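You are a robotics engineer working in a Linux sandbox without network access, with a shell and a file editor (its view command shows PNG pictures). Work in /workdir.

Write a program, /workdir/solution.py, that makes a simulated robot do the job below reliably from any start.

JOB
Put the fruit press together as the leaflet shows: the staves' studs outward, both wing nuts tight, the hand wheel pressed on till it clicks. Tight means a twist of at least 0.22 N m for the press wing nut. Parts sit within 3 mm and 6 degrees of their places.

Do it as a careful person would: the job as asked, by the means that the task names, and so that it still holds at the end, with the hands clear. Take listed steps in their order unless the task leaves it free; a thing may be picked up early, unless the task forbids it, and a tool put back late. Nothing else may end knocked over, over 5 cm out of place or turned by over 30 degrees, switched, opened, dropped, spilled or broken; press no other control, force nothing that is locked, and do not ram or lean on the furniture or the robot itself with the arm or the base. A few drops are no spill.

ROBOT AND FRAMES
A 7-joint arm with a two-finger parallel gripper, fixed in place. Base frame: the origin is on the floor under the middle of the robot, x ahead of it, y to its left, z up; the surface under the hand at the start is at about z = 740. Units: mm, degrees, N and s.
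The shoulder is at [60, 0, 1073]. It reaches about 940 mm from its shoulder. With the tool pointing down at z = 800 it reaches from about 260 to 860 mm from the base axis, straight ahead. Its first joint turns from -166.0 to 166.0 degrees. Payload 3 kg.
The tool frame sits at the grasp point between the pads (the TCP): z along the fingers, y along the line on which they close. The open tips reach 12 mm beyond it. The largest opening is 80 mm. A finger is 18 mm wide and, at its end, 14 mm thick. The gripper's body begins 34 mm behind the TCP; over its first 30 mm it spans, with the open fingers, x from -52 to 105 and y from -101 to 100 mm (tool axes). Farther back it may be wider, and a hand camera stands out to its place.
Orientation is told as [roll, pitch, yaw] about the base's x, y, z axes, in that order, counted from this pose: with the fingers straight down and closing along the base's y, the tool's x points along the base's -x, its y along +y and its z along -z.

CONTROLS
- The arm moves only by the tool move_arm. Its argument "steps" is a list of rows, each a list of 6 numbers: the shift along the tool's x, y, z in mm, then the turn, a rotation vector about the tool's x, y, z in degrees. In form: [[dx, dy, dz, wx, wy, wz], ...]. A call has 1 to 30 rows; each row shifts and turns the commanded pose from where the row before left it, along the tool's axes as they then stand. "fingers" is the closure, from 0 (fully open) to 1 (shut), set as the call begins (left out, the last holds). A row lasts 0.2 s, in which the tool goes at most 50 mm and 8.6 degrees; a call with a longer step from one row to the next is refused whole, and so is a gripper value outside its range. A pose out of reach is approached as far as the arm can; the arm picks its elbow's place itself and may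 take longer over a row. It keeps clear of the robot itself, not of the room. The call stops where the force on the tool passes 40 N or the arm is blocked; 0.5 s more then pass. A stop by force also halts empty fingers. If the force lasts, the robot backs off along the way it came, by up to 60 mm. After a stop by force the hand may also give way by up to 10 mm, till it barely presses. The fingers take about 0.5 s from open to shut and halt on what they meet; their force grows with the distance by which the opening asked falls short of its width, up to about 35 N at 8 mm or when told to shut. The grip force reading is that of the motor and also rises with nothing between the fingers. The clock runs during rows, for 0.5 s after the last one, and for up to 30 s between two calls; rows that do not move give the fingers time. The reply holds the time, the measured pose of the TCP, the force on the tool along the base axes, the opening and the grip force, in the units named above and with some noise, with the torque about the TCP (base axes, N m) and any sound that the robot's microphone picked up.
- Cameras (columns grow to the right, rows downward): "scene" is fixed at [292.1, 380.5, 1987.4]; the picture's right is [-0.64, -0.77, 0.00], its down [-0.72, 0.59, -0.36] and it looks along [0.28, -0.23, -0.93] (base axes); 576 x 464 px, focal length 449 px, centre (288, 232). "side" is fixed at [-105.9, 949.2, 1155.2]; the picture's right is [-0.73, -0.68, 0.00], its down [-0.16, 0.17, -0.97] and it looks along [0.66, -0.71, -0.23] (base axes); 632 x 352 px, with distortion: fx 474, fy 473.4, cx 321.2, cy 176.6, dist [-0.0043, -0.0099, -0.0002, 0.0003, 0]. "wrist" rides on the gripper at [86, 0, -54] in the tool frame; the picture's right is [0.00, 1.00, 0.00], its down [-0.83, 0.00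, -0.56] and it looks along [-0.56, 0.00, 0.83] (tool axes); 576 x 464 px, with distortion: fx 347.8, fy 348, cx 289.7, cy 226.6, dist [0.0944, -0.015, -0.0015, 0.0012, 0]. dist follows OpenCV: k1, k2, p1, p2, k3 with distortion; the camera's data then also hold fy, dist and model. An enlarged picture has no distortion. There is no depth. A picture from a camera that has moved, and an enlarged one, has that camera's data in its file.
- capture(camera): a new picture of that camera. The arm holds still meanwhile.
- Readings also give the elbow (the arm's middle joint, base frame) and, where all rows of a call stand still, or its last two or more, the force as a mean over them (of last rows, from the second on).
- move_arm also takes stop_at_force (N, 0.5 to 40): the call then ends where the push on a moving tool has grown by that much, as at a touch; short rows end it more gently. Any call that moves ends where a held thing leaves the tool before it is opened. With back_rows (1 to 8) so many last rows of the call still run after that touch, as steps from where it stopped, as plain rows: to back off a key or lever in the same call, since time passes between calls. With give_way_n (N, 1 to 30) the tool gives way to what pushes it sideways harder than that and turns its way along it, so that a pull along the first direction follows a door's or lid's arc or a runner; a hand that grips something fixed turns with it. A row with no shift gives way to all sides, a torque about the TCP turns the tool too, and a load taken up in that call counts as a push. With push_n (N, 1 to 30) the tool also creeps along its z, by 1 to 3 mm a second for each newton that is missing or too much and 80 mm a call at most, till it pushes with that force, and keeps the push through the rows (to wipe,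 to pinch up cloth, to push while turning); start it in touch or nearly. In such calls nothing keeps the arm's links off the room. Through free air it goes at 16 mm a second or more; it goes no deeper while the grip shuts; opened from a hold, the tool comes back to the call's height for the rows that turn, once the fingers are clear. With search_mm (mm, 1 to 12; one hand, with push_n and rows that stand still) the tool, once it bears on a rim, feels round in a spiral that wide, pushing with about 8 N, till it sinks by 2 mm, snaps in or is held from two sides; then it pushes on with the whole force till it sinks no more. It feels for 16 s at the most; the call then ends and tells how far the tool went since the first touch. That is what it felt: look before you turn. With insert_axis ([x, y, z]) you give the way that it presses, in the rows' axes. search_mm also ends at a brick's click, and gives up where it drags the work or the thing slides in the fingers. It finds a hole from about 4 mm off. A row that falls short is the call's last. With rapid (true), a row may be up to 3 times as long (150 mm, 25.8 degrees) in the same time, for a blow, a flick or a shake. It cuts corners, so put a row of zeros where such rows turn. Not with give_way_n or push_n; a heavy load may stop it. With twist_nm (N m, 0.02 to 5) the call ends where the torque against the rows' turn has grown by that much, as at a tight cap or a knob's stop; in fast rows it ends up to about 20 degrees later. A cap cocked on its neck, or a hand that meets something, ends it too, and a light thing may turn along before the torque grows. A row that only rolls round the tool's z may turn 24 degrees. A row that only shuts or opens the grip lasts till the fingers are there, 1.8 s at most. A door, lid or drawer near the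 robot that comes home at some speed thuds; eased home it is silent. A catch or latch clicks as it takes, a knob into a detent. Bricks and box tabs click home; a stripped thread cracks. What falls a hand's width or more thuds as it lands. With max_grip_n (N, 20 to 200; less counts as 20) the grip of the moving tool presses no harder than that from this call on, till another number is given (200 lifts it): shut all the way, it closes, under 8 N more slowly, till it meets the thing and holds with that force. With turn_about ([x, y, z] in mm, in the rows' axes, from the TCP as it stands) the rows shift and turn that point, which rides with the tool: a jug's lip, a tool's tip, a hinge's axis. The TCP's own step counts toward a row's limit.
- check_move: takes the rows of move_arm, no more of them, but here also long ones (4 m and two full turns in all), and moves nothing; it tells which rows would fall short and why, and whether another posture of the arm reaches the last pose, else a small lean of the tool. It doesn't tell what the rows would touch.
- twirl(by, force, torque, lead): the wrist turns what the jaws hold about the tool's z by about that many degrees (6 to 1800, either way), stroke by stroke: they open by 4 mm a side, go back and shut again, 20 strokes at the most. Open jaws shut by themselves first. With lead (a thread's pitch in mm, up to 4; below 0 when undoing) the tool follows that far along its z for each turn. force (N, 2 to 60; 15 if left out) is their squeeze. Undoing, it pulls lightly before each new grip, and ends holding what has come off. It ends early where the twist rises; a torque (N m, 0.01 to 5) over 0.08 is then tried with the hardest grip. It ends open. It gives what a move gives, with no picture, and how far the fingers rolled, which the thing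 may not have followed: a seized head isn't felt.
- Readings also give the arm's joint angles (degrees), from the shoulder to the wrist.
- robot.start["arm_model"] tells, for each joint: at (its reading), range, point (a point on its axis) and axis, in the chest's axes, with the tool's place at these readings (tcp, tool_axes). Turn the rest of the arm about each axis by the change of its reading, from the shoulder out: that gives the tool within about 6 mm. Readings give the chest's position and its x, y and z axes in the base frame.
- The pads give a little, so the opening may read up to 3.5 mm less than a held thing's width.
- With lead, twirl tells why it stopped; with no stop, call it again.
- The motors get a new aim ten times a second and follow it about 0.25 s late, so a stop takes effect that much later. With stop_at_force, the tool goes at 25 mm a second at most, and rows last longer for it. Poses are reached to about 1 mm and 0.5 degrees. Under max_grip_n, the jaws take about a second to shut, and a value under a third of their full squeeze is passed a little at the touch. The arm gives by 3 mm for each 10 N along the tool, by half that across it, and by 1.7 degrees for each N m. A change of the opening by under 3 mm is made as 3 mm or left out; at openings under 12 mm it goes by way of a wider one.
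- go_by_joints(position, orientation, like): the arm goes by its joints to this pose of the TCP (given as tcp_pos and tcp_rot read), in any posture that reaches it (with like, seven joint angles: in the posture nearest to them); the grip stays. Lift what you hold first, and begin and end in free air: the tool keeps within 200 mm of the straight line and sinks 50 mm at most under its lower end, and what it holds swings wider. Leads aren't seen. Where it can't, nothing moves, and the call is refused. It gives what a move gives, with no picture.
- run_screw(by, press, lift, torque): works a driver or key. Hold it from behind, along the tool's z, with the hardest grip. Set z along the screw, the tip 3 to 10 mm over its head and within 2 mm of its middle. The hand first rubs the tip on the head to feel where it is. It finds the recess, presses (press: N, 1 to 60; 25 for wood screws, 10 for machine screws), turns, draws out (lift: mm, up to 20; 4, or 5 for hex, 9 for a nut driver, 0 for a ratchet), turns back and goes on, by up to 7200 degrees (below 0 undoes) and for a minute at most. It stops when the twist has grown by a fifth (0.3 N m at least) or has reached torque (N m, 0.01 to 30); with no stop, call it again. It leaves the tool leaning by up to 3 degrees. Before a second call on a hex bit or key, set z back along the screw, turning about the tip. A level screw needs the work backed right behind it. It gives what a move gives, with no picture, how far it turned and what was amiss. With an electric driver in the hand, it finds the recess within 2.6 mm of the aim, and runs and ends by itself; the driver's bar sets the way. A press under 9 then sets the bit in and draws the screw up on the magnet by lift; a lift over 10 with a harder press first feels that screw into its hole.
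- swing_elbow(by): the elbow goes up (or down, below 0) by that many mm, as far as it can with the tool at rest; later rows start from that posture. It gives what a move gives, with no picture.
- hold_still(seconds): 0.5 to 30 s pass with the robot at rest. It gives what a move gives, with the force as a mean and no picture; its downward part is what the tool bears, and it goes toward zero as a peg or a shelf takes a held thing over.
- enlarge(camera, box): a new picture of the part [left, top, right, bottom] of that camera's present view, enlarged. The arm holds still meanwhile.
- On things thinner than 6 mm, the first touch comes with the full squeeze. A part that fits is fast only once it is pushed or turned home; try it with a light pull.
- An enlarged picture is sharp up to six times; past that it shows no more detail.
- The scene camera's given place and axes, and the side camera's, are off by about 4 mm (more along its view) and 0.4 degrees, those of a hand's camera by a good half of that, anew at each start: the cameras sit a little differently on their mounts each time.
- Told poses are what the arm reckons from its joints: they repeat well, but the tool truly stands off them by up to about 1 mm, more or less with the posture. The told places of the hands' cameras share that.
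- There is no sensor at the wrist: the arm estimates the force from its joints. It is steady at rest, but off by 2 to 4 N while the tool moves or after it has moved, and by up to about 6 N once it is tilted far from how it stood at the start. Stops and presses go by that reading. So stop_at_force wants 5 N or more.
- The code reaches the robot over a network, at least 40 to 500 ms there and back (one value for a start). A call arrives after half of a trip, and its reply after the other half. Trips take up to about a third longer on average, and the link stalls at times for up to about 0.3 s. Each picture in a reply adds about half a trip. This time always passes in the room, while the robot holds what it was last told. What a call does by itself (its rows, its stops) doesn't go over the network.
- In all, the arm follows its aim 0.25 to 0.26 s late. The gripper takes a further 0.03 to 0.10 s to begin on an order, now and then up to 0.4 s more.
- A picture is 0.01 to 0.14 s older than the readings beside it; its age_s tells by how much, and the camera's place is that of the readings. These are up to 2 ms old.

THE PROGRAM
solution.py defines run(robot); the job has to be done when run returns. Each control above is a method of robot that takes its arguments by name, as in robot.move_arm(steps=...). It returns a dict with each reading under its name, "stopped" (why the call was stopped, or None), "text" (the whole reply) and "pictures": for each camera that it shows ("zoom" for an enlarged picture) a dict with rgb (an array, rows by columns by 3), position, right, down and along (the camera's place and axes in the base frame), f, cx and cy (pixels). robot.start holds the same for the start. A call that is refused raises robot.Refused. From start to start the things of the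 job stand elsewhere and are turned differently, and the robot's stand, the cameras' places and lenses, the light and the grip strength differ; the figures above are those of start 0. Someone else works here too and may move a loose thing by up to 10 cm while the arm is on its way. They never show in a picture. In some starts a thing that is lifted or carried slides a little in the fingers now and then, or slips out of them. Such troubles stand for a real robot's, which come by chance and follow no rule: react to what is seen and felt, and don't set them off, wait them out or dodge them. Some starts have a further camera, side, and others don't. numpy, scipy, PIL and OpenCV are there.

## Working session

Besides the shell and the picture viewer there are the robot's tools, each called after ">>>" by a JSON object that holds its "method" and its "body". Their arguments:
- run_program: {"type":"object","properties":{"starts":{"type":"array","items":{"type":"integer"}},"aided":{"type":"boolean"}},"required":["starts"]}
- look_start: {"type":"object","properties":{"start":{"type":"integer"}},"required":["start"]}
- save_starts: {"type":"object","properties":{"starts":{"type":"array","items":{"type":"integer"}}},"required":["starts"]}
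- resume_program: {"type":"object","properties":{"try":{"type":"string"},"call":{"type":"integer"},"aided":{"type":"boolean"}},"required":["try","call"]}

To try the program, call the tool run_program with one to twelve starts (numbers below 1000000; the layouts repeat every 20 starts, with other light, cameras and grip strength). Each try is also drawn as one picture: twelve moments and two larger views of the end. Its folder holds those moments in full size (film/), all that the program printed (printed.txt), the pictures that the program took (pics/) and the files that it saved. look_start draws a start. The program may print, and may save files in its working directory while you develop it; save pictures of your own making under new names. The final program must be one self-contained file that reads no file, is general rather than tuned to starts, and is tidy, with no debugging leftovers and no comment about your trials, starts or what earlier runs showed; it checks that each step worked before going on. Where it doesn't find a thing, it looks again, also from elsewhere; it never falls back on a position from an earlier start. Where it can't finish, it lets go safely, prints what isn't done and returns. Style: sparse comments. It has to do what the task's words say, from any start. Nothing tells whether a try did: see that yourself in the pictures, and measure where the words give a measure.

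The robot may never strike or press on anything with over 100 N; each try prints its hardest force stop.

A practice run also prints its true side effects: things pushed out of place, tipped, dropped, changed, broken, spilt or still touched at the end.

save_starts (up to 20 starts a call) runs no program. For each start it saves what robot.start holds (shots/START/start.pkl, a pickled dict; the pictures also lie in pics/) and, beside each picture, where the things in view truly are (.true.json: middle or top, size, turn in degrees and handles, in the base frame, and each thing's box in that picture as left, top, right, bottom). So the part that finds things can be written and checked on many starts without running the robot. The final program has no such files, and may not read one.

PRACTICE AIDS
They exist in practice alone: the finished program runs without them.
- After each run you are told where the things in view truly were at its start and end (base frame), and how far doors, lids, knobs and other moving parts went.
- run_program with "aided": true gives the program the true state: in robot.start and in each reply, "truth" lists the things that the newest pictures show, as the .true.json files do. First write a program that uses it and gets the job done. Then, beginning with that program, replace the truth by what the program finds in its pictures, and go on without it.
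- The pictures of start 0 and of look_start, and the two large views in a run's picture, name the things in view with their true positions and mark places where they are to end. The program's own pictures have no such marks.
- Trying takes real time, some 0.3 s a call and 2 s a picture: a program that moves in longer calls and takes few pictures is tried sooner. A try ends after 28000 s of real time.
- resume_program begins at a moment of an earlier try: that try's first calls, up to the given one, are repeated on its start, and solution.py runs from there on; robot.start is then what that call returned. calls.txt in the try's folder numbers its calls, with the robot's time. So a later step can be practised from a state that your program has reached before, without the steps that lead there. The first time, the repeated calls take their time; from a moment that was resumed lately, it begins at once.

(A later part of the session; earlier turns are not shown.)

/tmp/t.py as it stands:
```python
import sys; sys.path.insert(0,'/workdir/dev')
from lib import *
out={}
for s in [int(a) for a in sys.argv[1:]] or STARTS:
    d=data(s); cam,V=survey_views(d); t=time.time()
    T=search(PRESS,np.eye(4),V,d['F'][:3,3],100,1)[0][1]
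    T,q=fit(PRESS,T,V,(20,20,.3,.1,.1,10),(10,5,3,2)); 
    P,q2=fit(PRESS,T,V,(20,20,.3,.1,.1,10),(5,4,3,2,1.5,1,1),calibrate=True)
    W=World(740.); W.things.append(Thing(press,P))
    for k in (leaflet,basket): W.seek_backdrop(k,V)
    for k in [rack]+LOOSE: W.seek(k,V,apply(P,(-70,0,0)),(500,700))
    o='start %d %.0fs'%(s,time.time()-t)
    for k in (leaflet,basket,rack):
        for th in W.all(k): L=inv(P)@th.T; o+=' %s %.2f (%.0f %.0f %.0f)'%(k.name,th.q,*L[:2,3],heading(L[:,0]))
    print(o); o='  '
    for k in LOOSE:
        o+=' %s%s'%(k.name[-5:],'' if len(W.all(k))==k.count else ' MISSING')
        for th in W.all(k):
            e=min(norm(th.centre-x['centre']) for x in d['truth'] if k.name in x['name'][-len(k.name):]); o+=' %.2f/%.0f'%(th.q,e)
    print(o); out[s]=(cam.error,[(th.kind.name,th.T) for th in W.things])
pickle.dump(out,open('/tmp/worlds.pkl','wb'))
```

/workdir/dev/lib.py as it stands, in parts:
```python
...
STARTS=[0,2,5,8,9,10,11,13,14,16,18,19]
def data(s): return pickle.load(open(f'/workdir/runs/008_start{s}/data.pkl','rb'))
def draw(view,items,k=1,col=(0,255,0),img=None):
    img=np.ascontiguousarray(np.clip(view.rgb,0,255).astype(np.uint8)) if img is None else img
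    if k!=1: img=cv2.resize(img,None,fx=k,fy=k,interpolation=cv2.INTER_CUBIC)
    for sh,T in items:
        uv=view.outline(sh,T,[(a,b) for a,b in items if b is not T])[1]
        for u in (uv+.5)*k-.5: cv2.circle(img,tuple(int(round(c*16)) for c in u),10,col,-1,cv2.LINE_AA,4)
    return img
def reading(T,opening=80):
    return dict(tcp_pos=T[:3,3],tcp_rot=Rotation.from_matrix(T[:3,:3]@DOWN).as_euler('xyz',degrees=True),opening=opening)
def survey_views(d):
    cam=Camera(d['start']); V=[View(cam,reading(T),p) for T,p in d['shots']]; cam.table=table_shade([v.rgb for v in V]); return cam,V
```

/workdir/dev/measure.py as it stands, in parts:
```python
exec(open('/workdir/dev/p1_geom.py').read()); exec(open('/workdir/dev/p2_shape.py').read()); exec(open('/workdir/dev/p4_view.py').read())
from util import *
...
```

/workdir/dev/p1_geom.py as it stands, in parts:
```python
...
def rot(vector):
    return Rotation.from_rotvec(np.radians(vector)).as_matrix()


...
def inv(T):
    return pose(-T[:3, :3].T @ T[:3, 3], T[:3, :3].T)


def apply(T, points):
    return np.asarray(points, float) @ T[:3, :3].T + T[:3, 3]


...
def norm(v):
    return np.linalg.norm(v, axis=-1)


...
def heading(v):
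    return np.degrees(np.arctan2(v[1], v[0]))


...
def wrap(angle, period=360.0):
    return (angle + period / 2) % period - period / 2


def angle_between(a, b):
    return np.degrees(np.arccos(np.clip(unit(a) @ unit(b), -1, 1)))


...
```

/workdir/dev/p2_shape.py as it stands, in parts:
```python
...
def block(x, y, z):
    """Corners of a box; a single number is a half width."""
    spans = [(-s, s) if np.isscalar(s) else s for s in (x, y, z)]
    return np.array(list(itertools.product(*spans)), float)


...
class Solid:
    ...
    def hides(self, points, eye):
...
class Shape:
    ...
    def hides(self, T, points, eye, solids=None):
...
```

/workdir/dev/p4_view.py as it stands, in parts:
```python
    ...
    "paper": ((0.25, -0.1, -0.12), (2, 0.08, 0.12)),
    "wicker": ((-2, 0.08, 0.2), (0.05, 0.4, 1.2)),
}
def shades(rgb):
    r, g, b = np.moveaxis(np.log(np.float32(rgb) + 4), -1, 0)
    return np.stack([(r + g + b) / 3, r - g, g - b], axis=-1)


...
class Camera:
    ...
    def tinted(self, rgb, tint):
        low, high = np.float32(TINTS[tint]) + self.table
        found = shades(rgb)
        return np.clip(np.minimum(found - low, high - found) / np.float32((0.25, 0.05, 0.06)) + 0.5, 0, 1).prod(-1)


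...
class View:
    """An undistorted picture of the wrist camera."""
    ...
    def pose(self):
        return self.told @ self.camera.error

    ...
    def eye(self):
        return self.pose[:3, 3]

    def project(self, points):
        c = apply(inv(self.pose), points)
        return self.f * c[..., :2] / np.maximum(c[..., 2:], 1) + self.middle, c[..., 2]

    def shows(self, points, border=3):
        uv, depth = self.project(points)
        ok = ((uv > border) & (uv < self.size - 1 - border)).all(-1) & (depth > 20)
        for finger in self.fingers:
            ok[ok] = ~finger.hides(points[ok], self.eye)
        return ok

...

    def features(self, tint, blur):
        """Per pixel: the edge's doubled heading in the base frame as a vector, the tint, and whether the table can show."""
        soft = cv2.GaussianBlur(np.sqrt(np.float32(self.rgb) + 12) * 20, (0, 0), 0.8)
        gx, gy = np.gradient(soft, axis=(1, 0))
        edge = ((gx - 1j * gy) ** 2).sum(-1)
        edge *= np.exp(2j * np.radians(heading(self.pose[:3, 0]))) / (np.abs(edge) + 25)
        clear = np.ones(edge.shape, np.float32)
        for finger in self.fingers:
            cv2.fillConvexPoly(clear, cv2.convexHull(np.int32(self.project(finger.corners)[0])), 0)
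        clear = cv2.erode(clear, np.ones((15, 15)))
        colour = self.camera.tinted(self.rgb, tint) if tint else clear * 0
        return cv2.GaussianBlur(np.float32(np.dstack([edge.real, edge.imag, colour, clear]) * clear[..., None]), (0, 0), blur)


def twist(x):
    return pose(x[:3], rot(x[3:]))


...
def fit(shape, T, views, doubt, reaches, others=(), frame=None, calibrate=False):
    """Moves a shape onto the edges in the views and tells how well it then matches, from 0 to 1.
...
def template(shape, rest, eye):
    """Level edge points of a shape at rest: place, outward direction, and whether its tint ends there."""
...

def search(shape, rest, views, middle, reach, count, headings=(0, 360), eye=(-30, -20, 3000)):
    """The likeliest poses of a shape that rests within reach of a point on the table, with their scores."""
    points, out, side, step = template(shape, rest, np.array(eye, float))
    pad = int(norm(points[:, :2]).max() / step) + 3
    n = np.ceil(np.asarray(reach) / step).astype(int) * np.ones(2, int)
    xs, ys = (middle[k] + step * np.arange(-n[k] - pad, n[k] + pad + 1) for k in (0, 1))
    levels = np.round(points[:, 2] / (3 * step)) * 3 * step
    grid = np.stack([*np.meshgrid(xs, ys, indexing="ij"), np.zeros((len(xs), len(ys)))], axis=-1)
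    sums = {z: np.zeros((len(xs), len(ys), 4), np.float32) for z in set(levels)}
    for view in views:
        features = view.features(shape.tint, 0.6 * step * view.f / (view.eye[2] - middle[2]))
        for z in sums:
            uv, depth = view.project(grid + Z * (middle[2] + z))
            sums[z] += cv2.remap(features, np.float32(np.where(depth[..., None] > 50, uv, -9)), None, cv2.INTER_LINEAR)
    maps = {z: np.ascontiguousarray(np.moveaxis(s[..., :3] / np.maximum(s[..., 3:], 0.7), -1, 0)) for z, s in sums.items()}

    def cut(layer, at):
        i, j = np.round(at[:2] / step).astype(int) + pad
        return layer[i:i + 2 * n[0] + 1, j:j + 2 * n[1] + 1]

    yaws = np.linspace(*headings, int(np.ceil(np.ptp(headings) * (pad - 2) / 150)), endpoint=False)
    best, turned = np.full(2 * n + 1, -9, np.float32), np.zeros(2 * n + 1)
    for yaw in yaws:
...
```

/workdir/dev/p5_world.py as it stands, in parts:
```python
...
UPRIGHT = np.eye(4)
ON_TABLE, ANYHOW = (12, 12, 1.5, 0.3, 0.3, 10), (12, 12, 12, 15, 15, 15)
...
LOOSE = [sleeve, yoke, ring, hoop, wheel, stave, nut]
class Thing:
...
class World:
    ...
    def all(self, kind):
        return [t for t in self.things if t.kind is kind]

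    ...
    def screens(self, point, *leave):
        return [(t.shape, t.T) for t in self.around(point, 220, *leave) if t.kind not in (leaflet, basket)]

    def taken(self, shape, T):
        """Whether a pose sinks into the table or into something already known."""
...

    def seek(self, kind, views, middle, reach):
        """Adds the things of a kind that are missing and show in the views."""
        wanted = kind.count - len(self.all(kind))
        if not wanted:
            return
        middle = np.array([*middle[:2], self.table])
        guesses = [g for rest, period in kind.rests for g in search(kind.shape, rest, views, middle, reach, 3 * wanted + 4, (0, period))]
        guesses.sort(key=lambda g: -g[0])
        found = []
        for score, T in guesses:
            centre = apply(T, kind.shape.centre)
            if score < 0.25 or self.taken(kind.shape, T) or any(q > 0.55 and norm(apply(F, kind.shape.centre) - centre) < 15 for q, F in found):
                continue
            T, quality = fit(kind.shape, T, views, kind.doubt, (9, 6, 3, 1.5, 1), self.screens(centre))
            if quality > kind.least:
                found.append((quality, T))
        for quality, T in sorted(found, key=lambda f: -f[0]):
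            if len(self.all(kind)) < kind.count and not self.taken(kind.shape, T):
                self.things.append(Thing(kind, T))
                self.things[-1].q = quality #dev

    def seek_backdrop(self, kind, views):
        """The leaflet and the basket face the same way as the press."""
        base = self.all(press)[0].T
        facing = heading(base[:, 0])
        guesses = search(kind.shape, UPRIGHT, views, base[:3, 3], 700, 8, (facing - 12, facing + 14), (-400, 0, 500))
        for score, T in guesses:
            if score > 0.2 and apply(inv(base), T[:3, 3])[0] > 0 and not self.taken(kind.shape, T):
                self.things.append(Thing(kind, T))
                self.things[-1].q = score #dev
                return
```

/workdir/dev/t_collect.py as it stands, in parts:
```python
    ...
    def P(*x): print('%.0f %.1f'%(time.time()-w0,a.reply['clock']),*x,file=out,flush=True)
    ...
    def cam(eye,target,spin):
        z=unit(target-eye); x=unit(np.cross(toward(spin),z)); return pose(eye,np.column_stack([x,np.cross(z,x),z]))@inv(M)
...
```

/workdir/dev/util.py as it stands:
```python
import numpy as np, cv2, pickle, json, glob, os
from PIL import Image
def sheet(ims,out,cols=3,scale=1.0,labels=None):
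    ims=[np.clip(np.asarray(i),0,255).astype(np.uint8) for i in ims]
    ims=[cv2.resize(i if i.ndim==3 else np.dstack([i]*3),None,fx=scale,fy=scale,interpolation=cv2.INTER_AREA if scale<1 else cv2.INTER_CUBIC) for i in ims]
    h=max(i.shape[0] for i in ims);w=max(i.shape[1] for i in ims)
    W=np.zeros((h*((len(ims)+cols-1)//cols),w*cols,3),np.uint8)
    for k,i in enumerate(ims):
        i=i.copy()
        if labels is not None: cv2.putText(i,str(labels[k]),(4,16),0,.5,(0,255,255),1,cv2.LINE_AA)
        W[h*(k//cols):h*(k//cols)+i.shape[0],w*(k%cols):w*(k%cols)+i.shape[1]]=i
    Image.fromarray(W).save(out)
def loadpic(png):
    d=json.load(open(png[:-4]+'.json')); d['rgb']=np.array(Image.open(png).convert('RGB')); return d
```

View /tmp/a.png

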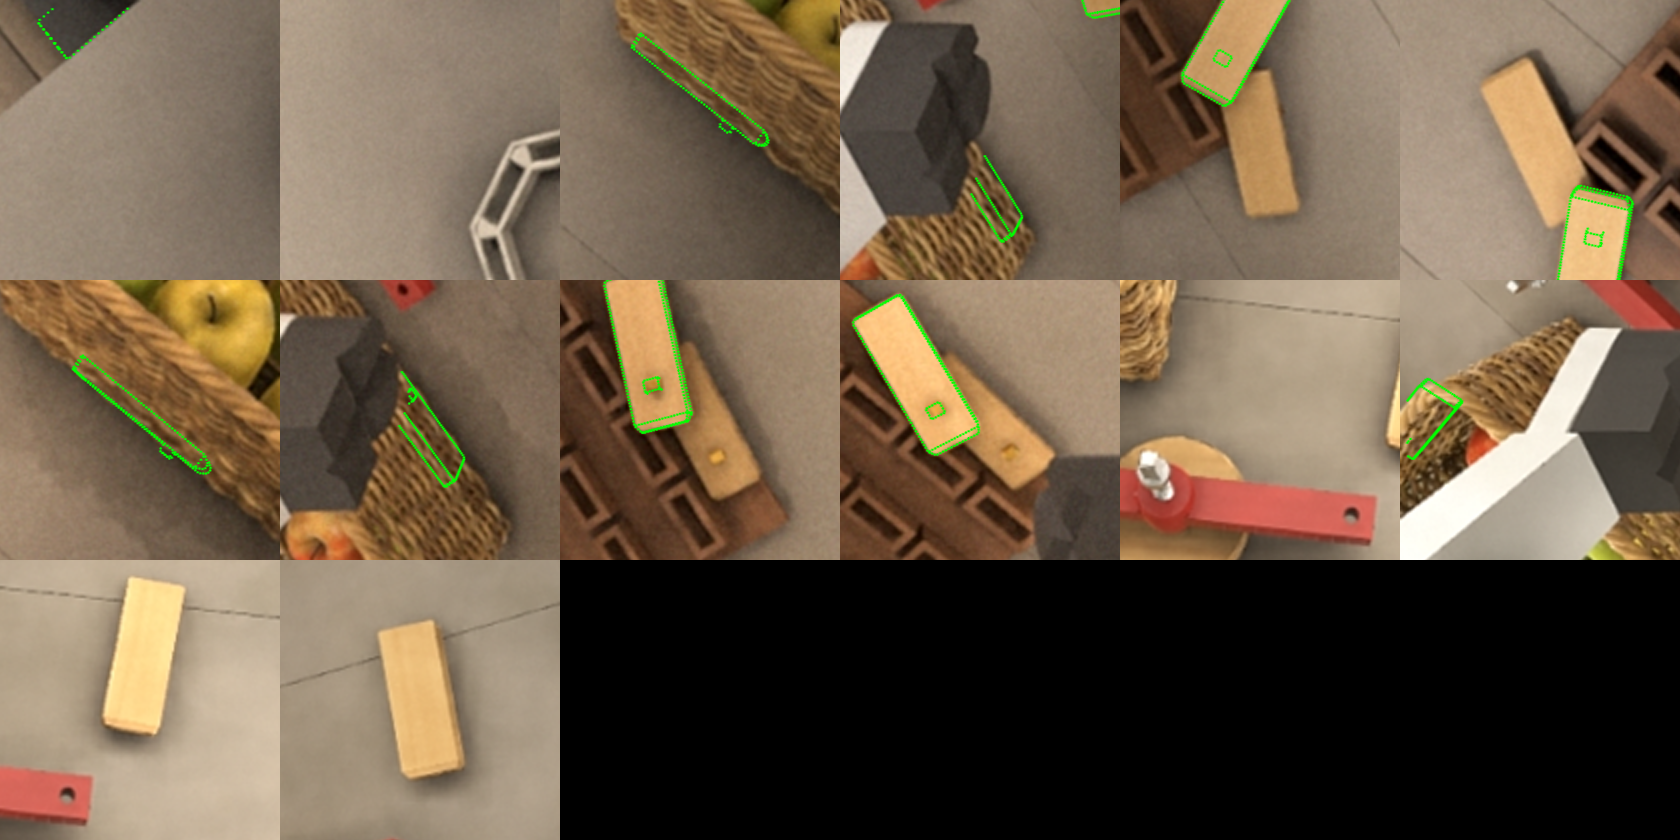

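```bash
cd /workdir; python3 - <<'EOF'
s=open('dev/p4_view.py').read()
s=s.replace('''    r, g, b = np.moveaxis(np.log(np.float32(rgb) + 4), -1, 0)
''','''    rgb = np.float32(rgb)
    burnt = np.clip((rgb - 240) / 12, 0, 1) * np.float32((30, 10, 0))
    r, g, b = np.moveaxis(np.log(rgb + burnt + 4), -1, 0)
''')
s=s.replace('''    def features(self, tint, blur):
        """Per pixel: the edge's doubled heading in the base frame as a vector, the tint, and whether the table can show."""''','''    def mask(self, bodies, margin):
        """0 where convex bodies, given by their corners, show, else 1."""
        clear = np.ones(self.rgb.shape[:2], np.float32)
        for corners in bodies:
            uv, depth = self.project(corners)
            if depth.min() > 20:
                cv2.fillConvexPoly(clear, cv2.convexHull(np.int32(uv.round())), 0)
        return cv2.erode(clear, np.ones((2 * margin + 1,) * 2))

    def features(self, tint, blur, known):
        """Per pixel: the edge's doubled heading as a vector, the tint, and whether the fingers leave it free."""''')
a=s.index("        clear = np.ones(edge.shape, np.float32)"); b=s.index("def twist(")
s=s[:a]+'''        colour = self.camera.tinted(self.rgb, tint) if tint else edge.real * 0
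        layers = np.dstack([np.dstack([edge.real, edge.imag, colour]) * self.mask(known, 1)[..., None], np.ones_like(colour)])
        return cv2.GaussianBlur(np.float32(layers * self.mask([f.corners for f in self.fingers], 7)[..., None]), (0, 0), blur)


'''+s[b:]
s=s.replace("count, headings=(0, 360), eye","count, headings=(0, 360), known=(), eye")
s=s.replace("(view.eye[2] - middle[2]))","(view.eye[2] - middle[2]), known)")
s=s.replace("np.maximum(s[..., 3:], 0.7)","np.maximum(s[..., 3:], min(1.5, 0.7 * len(views)))")
open('dev/p4_view.py','w').write(s)
s=open('dev/p5_world.py').read()
a=s.index("    def seek(self, kind"); b=s.index("    def seek_backdrop")
s=s[:a]+'''    def seek(self, kind, views, middle, reach):
        """Adds the things of a kind that are missing and show in the views."""
        middle, shape = np.array([*middle[:2], self.table]), kind.shape
        while wanted := kind.count - len(self.all(kind)):
            known = [apply(t.T, (s.corners - s.centre) * (1.12 if t.kind is basket else 1) + s.centre)
                     for t in self.things if t.kind in (kind, basket, leaflet, yoke) for s in t.shape.solids]
            guesses = [g for rest, period in kind.rests for g in search(shape, rest, views, middle, reach, 2 * wanted + 3, (0, period), known)]
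            found = []
            for score, T in sorted(guesses, key=lambda g: -g[0])[:6 * wanted + 6]:
                centre = apply(T, shape.centre)
                if score < 0.25 or self.taken(shape, T) or any(q > 0.55 and norm(apply(F, shape.centre) - centre) < 15 for q, F in found):
                    continue
                T, quality = fit(shape, T, views, kind.doubt, (9, 6, 3, 1.5, 1), self.screens(centre))
                found.append((quality, T))
            best = max([q for q, _ in found if q > kind.least], default=1)
            for quality, T in sorted(found, key=lambda f: -f[0]):
                if quality > max(kind.least, 0.75 * best) and len(self.all(kind)) < kind.count and not self.taken(shape, T):
                    self.things.append(Thing(kind, T))
                    self.things[-1].q = quality #dev
            if kind.count - len(self.all(kind)) == wanted:
                return

    def orient(self, thing, views):
        """Tells a stave's top and its stud's side by the bevel and the brass."""
        trials = []
        for flip in ((0, 0, 0), X * 180, Y * 180, Z * 180):
            T = thing.T @ pose(Z * 50, rot(flip)) @ pose(Z * -50)
            others = self.screens(thing.centre, thing)
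            T, quality = fit(STAVE, T, views, ANYHOW, (2, 1, 0.6), others)
            stud, brass = apply(T, block((-2, 0, 2), (9.1,), (72, 74, 76))), []
            for view in views:
                shown = view.shows(stud) & ~STAVE.hides(T, stud, view.eye)
                for other, place in others:
                    shown &= ~other.hides(place, stud, view.eye)
                u, v = view.project(stud[shown])[0].round().astype(int).T
                brass += list(view.camera.tinted(view.rgb[v, u], "brass"))
            sunk = max(0, self.table - 1 - apply(T, STAVE.hull.corners)[:, 2].min())
            trials.append((quality + (0.3 * np.mean(brass) - 0.1 if brass else 0) - 0.02 * sunk, T))
        trials.sort(key=lambda t: -t[0])
        thing.T = trials[0][1]
        self.trials=trials #dev
        return trials[0][0] - trials[1][0]

'''+s[b:]
s=s.replace("(facing - 12, facing + 14), (-400, 0, 500))","(facing - 12, facing + 14), eye=(-400, 0, 500))")
open('dev/p5_world.py','w').write(s)
EOF
python3 /tmp/t.py | grep -v "^start" | sed 's/yoke.*stave/stave/'
cat > /tmp/t2.py <<'EOF'
import sys; sys.path.insert(0,'/workdir/dev')
from lib import *
out=pickle.load(open('/tmp/worlds.pkl','rb')); KS={k.name:k for k in LOOSE+[press,rack,leaflet,basket]}
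for s in STARTS:
    d=data(s); cam,V=survey_views(d); cam.error,th=out[s]; W=World(740.); W.things=[Thing(KS[n],T) for n,T in th]
    st=[t for t in d['truth'] if t['name']=='basket stave']; o='%d:'%s
    for i,t in enumerate(st):
        Zs=[View(cam,reading(T),p) for j,T,b,p in d['zooms'] if j==i]
        x=min(W.all(stave),key=lambda x:norm(x.centre-t['centre']))
        if not Zs or norm(x.centre-t['centre'])>15: o+=' -'; continue
        c=np.array(t['centre']); vs=Zs+[v for v in V if v.shows(c[None])[0]][:0]
        x.T,q=fit(STAVE,x.T,Zs+V,ANYHOW,(3,2,1),W.screens(x.centre,x))
        m=W.orient(x,vs); tilt=angle_between(x.T[:3,2],Z)
        o+=' [%d %.2f m%.2f t%+.0f y%+.0f e%.0f]'%(len(Zs),W.trials[0][0],m,tilt-t['tilt'],wrap(heading(x.T[:,0])-t['yaw']),norm(x.centre-c))
    print(o); out[s]=(cam.error,[(th.kind.name,th.T) for th in W.things])
pickle.dump(out,open('/tmp/worlds2.pkl','wb'))
EOF
python3 /tmp/t2.py
```

```text
   leeve 0.67/1 0.58/2 stave 0.64/4 0.64/5 0.61/4 0.60/4 0.60/4 0.60/4 0.59/5 0.57/5 g nut 0.56/1 0.55/1
   leeve 0.75/2 0.63/2 stave 0.69/4 0.68/3 0.67/4 0.67/3 0.65/3 0.65/3 0.62/3 0.60/4 g nut 0.56/2 0.51/2
   leeve 0.66/1 0.58/1 stave 0.66/5 0.66/6 0.65/4 0.64/5 0.63/1 0.63/1 0.61/5 0.57/7 g nut 0.57/1 0.49/1
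   leeve 0.68/1 0.63/1 stave 0.72/5 0.72/1 0.67/1 0.61/5 0.61/5 0.64/4 0.47/238 0.43/152 g nut 0.62/1 0.60/1
   leeve 0.69/1 0.62/1 stave 0.64/6 0.64/1 0.63/4 0.63/6 0.61/6 0.60/4 0.59/5 0.67/2 g nut 0.58/1 0.54/2
   leeve 0.80/2 0.63/1 stave 0.67/4 0.66/2 0.66/4 0.65/4 0.64/0 0.63/4 0.59/3 0.56/5 g nut 0.51/1 0.48/1
   leeve 0.73/1 0.68/1 stave 0.68/5 0.67/5 0.66/3 0.64/5 0.59/4 0.58/3 0.58/3 0.46/6 g nut 0.58/2 0.54/1
   leeve 0.74/1 0.70/1 stave 0.64/4 0.63/5 0.63/5 0.63/4 0.63/3 0.62/5 0.56/3 0.55/4 g nut 0.59/2 0.53/2
   leeve 0.73/1 0.64/1 stave 0.69/4 0.67/3 0.65/3 0.65/1 0.64/4 0.64/4 0.57/3 0.53/5 g nut 0.62/3 0.60/2
   leeve 0.58/2 0.54/2 stave 0.73/4 0.67/5 0.66/7 0.62/4 0.61/5 0.60/5 0.55/4 0.51/4 g nut 0.55/2 0.54/2
   leeve 0.63/1 0.60/1 stave 0.74/4 0.69/1 0.66/6 0.65/4 0.64/5 0.64/3 0.62/4 0.62/5 g nut 0.55/2 0.54/2
   leeve 0.80/2 0.68/1 stave 0.69/5 0.66/4 0.65/4 0.64/5 0.64/4 0.62/3 0.60/2 0.59/2 g nut 0.58/1 0.48/2
0: [2 0.81 m0.14 t-1 y-180 e1] [1 0.83 m0.06 t+1 y+180 e2] [2 0.77 m0.12 t+0 y+180 e1] [1 0.79 m0.07 t-1 y-180 e2] [2 0.82 m0.16 t+0 y+180 e1] [2 0.75 m0.10 t-0 y-180 e2] [2 0.74 m0.11 t-1 y+179 e2] [1 0.84 m0.04 t+8 y-0 e2]
2: [1 0.80 m0.17 t-2 y+180 e3] [2 0.78 m0.13 t-1 y-179 e3] [1 0.73 m0.16 t-1 y-179 e1] [2 0.94 m0.30 t+0 y-180 e1] [1 0.70 m0.09 t-1 y-180 e1] [2 0.78 m0.11 t-1 y-180 e3] [2 0.77 m0.12 t-2 y-180 e2] [2 0.79 m0.11 t-0 y-180 e2]
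5: [2 0.84 m0.12 t-1 y+180 e1] - [2 0.83 m0.14 t-0 y+180 e1] [2 0.69 m0.06 t-1 y-0 e5] [2 0.61 m0.09 t-0 y-180 e1] [2 0.97 m0.17 t-1 y+180 e1] [2 0.79 m0.08 t+0 y+180 e1] [1 0.77 m0.06 t+3 y-179 e3]
8: [1 0.82 m0.09 t-2 y-179 e1] - [2 0.76 m0.11 t-1 y-179 e1] [2 1.03 m0.17 t+0 y+180 e1] [2 0.98 m0.17 t+0 y-180 e1] [2 0.79 m0.08 t-0 y-179 e2] - [2 0.82 m0.03 t+0 y-180 e1]
9: [2 0.62 m0.00 t-2 y-179 e4] [2 0.78 m0.03 t+0 y+180 e2] - [2 0.81 m0.02 t-0 y+0 e5] [1 -0.01 m0.01 t+9 y+180 e6] [1 0.63 m0.12 t-1 y-180 e2] [2 0.80 m0.14 t-0 y+180 e0] [2 0.82 m0.14 t-0 y+180 e0]
10: [1 0.70 m0.06 t+0 y-179 e2] [2 0.72 m0.08 t-1 y+180 e1] [1 0.76 m0.00 t-0 y-180 e2] [1 0.81 m0.07 t+0 y-180 e2] [1 0.81 m0.16 t-0 y+180 e2] [1 0.65 m0.11 t+1 y-180 e1] - [1 0.62 m0.01 t+7 y-1 e4]
11: [2 0.57 m0.15 t-0 y+180 e4] [2 0.77 m0.11 t-1 y+180 e1] [1 0.84 m0.13 t+1 y+180 e1] [2 0.66 m0.11 t-1 y+180 e3] [1 0.74 m0.11 t+0 y+55 e3] [1 -0.02 m0.01 t+8 y-180 e3] [2 0.77 m0.09 t-1 y+180 e1] [2 0.57 m0.09 t-0 y+180 e2]
13: [2 0.81 m0.08 t-0 y-180 e1] [2 0.76 m0.15 t-0 y-180 e1] - [2 0.83 m0.10 t-1 y-180 e1] [2 0.79 m0.12 t-0 y-180 e1] [1 0.83 m0.13 t+2 y-180 e3] [2 0.76 m0.13 t-1 y-180 e2] [2 0.77 m0.11 t-1 y-180 e2]
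14: [1 0.53 m0.15 t-2 y+180 e5] [2 0.69 m0.03 t-9 y-178 e3] [2 0.68 m0.14 t-1 y-179 e0] [1 0.82 m0.09 t+0 y+180 e1] [2 0.76 m0.12 t-1 y-180 e1] [2 0.72 m0.09 t+0 y+180 e1] - [2 0.58 m0.11 t-1 y+180 e1]
16: [1 0.00 m0.00 t+8 y-180 e5] [2 0.80 m0.16 t-1 y+180 e2] [2 0.77 m0.14 t-0 y+179 e3] [2 0.83 m0.01 t+0 y-180 e3] [2 0.47 m0.02 t+0 y-176 e6] [1 0.82 m0.08 t-1 y-180 e2] - [2 0.70 m0.02 t-1 y+180 e3]
18: [2 0.84 m0.14 t+0 y+180 e2] [2 0.70 m0.02 t+1 y+180 e2] [2 0.71 m0.07 t-0 y+180 e2] [2 0.82 m0.10 t-1 y-180 e2] [2 0.79 m0.09 t-16 y-0 e3] [2 0.39 m0.05 t-1 y-180 e2] [2 0.71 m0.06 t-0 y-180 e1] [1 0.83 m0.11 t-0 y-180 e2]
19: [1 0.85 m0.16 t-0 y-180 e3] [2 0.26 m0.12 t-1 y-180 e1] [1 0.77 m0.04 t-2 y-180 e1] [2 0.51 m0.12 t-1 y-180 e2] [2 0.80 m0.10 t+0 y-180 e1] [2 0.62 m0.03 t+180 y+1 e4] [2 0.74 m0.09 t-1 y+179 e1] [2 0.37 m0.11 t+0 y-180 e1]
```

```bash
cd /workdir; cat > /tmp/t3.py <<'EOF'
import sys; sys.path.insert(0,'/workdir/dev')
from lib import *
out=pickle.load(open('/tmp/worlds.pkl','rb')); KS={k.name:k for k in LOOSE+[press,rack,leaflet,basket]}
ims=[]
for s,i in ((5,3),(9,3),(18,4),(19,5),(0,7),(14,1)):
    d=data(s); cam,V=survey_views(d); cam.error,th=out[s]
    ims+=[p['rgb'] for j,T,b,p in d['zooms'] if j==i][:2]
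s=8; d=data(s); cam,V=survey_views(d); cam.error,th=out[s]
items=[(KS[n].shape,T) for n,T in th if n in('stave',)]
print([apply(T,sh.centre).round() for sh,T in items])
ims+=[draw(V[i],items) for i in (2,4,5,6)]
sheet(ims,'/tmp/a.png',5,.6)
EOF
python3 /tmp/t3.py
```

```text
[array([581., 357., 798.]), array([602., 278., 774.]), array([741., 373., 758.]), array([461., 253., 754.]), array([527., 108., 750.]), array([725., 388., 751.]), array([906., 546., 763.]), array([952., 325., 765.])]
```

View /tmp/a.png

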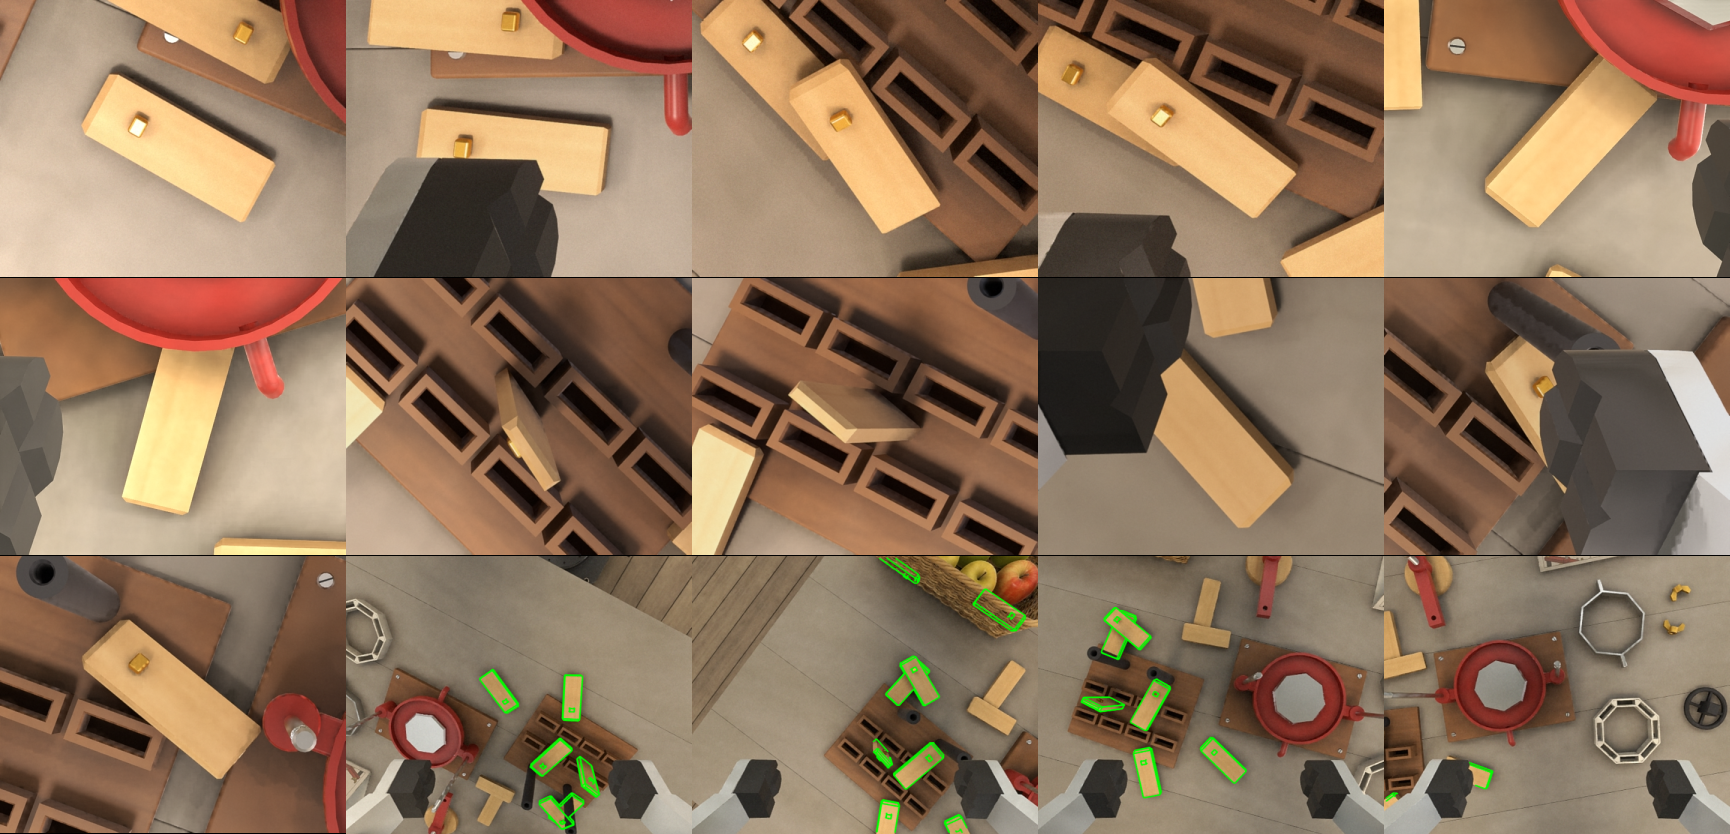

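```bash
cd /workdir; python3 - <<'EOF'
s=open('dev/p5_world.py').read()
a=s.index("    def orient(self"); b=s.index("    def seek_backdrop")
s=s[:a]+'''    def orient(self, thing, views, others):
        """Tells a stave's top and its stud's side by the bevel and the stud; returns the lead over the next best."""
        trials = []
        spots = np.vstack([block((-3, 0, 3), (9.1,), (71, 74, 77)), block((-12, 12), (4.6,), (66, 74, 82))])
        for flip in ((0, 0, 0), X * 180, Y * 180, Z * 180):
            T, quality = fit(STAVE, thing.T @ pose(Z * 50, rot(flip)) @ pose(Z * -50), views, ANYHOW, (2, 1, 0.6), others)
            points, stud = apply(T, spots), []
            for view in views:
                shown = view.shows(points)
                for shape, place in [(STAVE, T), *others]:
                    shown &= ~shape.hides(place, points, view.eye)
                if shown[:9].sum() > 4 and shown[9:].sum() > 2:
                    u, v = view.project(points[shown])[0].round().astype(int).T
                    found, n = shades(view.rgb[v, u]), shown[:9].sum()
                    stud += list(np.clip(norm(found[:n] - np.median(found[n:], axis=0)) / 0.1 - 0.7, 0, 1))
            sunk = max(0, self.table - 1 - apply(T, STAVE.hull.corners)[:, 2].min())
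            trials.append((quality + (0.3 * np.mean(stud) - 0.12 if stud else 0) - 0.02 * sunk - 0.2 * (T[2, 2] < -0.95), T))
        trials.sort(key=lambda t: -t[0])
        thing.T = trials[0][1]
        self.trials=trials #dev
        return trials[0][0] - trials[1][0]

'''+s[b:]
open('dev/p5_world.py','w').write(s)
EOF
sed -i 's/m=W.orient(x,vs)/m=W.orient(x,vs,W.screens(x.centre,x))/; s/wrap(heading(x.T\[:,0\])-t\[.yaw.\])/wrap(heading(x.T[:,0])-t["yaw"]+180)/' /tmp/t2.py
cat > /tmp/t3.py <<'EOF'
import sys; sys.path.insert(0,'/workdir/dev')
from lib import *
out=pickle.load(open('/tmp/worlds.pkl','rb'))
for s in STARTS:
    th=dict(out[s][1]); P=th['press']; print(s,[(k,(inv(P)@th[k])[:2,3].round()) for k in ('basket','leaflet') if k in th])
s=8; d=data(s); cam,V=survey_views(d); cam.error,th=out[s]; P=dict(th)['press']
for sc,T in search(BASKET,UPRIGHT,V,P[:3,3],700,5,(-12,14),eye=(-400,0,500)): print(round(sc,2),(inv(P)@T)[:2,3])
p,o,side,st=template(BASKET,UPRIGHT,np.array([-400,0,500.])); print(len(p),np.abs(side).sum(),st)
EOF
python3 /tmp/t3.py
```

```text
0 [('basket', array([324., 447.])), ('leaflet', array([ 237., -339.]))]
2 [('basket', array([325., 447.])), ('leaflet', array([ 216., -257.]))]
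5 [('basket', array([324., 465.])), ('leaflet', array([ 216., -350.]))]
8 [('basket', array([ 9., 53.]))]
9 [('basket', array([325., 447.])), ('leaflet', array([ 236., -350.]))]
10 [('basket', array([325., 447.])), ('leaflet', array([ 247., -288.]))]
11 [('basket', array([325., 447.])), ('leaflet', array([ 206., -247.]))]
13 [('basket', array([323., 446.])), ('leaflet', array([ 232., -291.]))]
14 [('basket', array([324., 447.])), ('leaflet', array([ 237., -319.]))]
16 [('basket', array([324., 447.])), ('leaflet', array([ 185., -257.]))]
18 [('basket', array([325., 447.])), ('leaflet', array([ 237., -216.]))]
19 [('basket', array([324., 447.])), ('leaflet', array([ 237., -257.]))]
0.27 [ 8.75 52.62]
0.26 [324.28 464.89]
0.24 [-96.59 350.73]
0.23 [-105.33  271.8 ]
0.22 [  8.78 -17.53]
146 112.0 8.76912766471101
```

```bash
cd /workdir; sed -i 's/if score > 0.2 and apply(inv(base), T\[:3, 3\])\[0\] > 0 and/if score > 0.12 and apply(inv(base), T[:3, 3])[0] > 120 and/; s/base\[:3, 3\], 700, 8, (facing/base[:3, 3], 700, 20, (facing/' dev/p5_world.py; sed -i 's/"wicker": ((-2, 0.08, 0.2)/"wicker": ((-2, 0.08, 0.26)/' dev/p4_view.py; python3 /tmp/t.py > /tmp/o.txt; grep -E "MISS|/[0-9][0-9]" /tmp/o.txt; python3 /tmp/t2.py | sed 's/ t[+-][0-2] y[+-][0-2] e[0-3]//g'
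```

```text
0: [2 0.81 m0.14] [1 0.83 m0.06] [2 0.77 m0.12] [1 0.79 m0.07] [2 0.86 m0.20] [2 0.75 m0.10] [2 0.74 m0.11] [1 0.84 m0.04 t+8 y+180 e2]
2: [1 0.80 m0.17] [2 0.78 m0.13] [1 0.73 m0.17] [2 0.94 m0.32] [1 0.70 m0.09] [2 0.78 m0.11] [2 0.77 m0.12] [2 0.79 m0.11]
5: [2 0.84 m0.12] - [2 0.83 m0.14] [2 0.88 m0.18] [2 0.61 m0.09] [2 0.95 m0.15] [2 0.79 m0.08] [1 0.77 m0.06 t+3 y+1 e3]
8: [1 0.82 m0.09] [2 0.86 m0.12] [2 0.76 m0.11] [2 1.01 m0.15] [2 0.96 m0.15] [2 0.79 m0.08] [2 0.83 m0.07] [2 0.96 m0.17]
9: [2 0.62 m0.00 t-2 y+1 e4] [2 0.78 m0.03] - [2 0.96 m0.15] [1 -0.01 m0.01 t+9 y-0 e6] [1 0.63 m0.12] [2 0.80 m0.14] [2 0.82 m0.14]
10: [1 0.70 m0.06] [2 0.72 m0.08] [1 0.76 m0.00] [1 0.81 m0.07] [1 0.81 m0.16] [1 0.65 m0.13] - [1 0.62 m0.01 t+7 y+179 e4]
11: [2 0.55 m0.13 t-0 y-0 e4] [2 0.77 m0.11] [1 0.84 m0.13] [2 0.66 m0.11] [1 0.74 m0.04 t+0 y-125 e3] [1 -0.02 m0.01 t+8 y+0 e3] [2 0.77 m0.09] [2 0.57 m0.09]
13: [2 0.81 m0.08] [2 0.76 m0.15] - [2 0.83 m0.10] [2 0.79 m0.12] [1 0.83 m0.13] [2 0.76 m0.13] [2 0.77 m0.11]
14: [1 0.53 m0.15 t-2 y-0 e5] [2 0.72 m0.04] [2 0.68 m0.14] [1 0.82 m0.09] [2 0.76 m0.12] [2 0.90 m0.20] - [2 0.58 m0.11]
16: [1 0.00 m0.00 t+8 y+0 e5] [2 0.80 m0.16] [2 0.77 m0.14] [2 0.98 m0.20] [2 0.59 m0.13 t+0 y+4 e6] [1 0.82 m0.08] - [2 0.70 m0.02]
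18: [2 0.84 m0.14] [2 0.88 m0.20] [2 0.71 m0.07] [2 0.82 m0.10] [2 0.79 m0.09 t-16 y+180 e3] [2 0.39 m0.05] [2 0.71 m0.06] [1 0.83 m0.11]
19: [1 0.85 m0.16] [2 0.26 m0.14] [1 0.77 m0.04] [2 0.51 m0.12] [2 0.80 m0.10] [2 0.60 m0.03] [2 0.74 m0.09] [2 0.37 m0.11]
```

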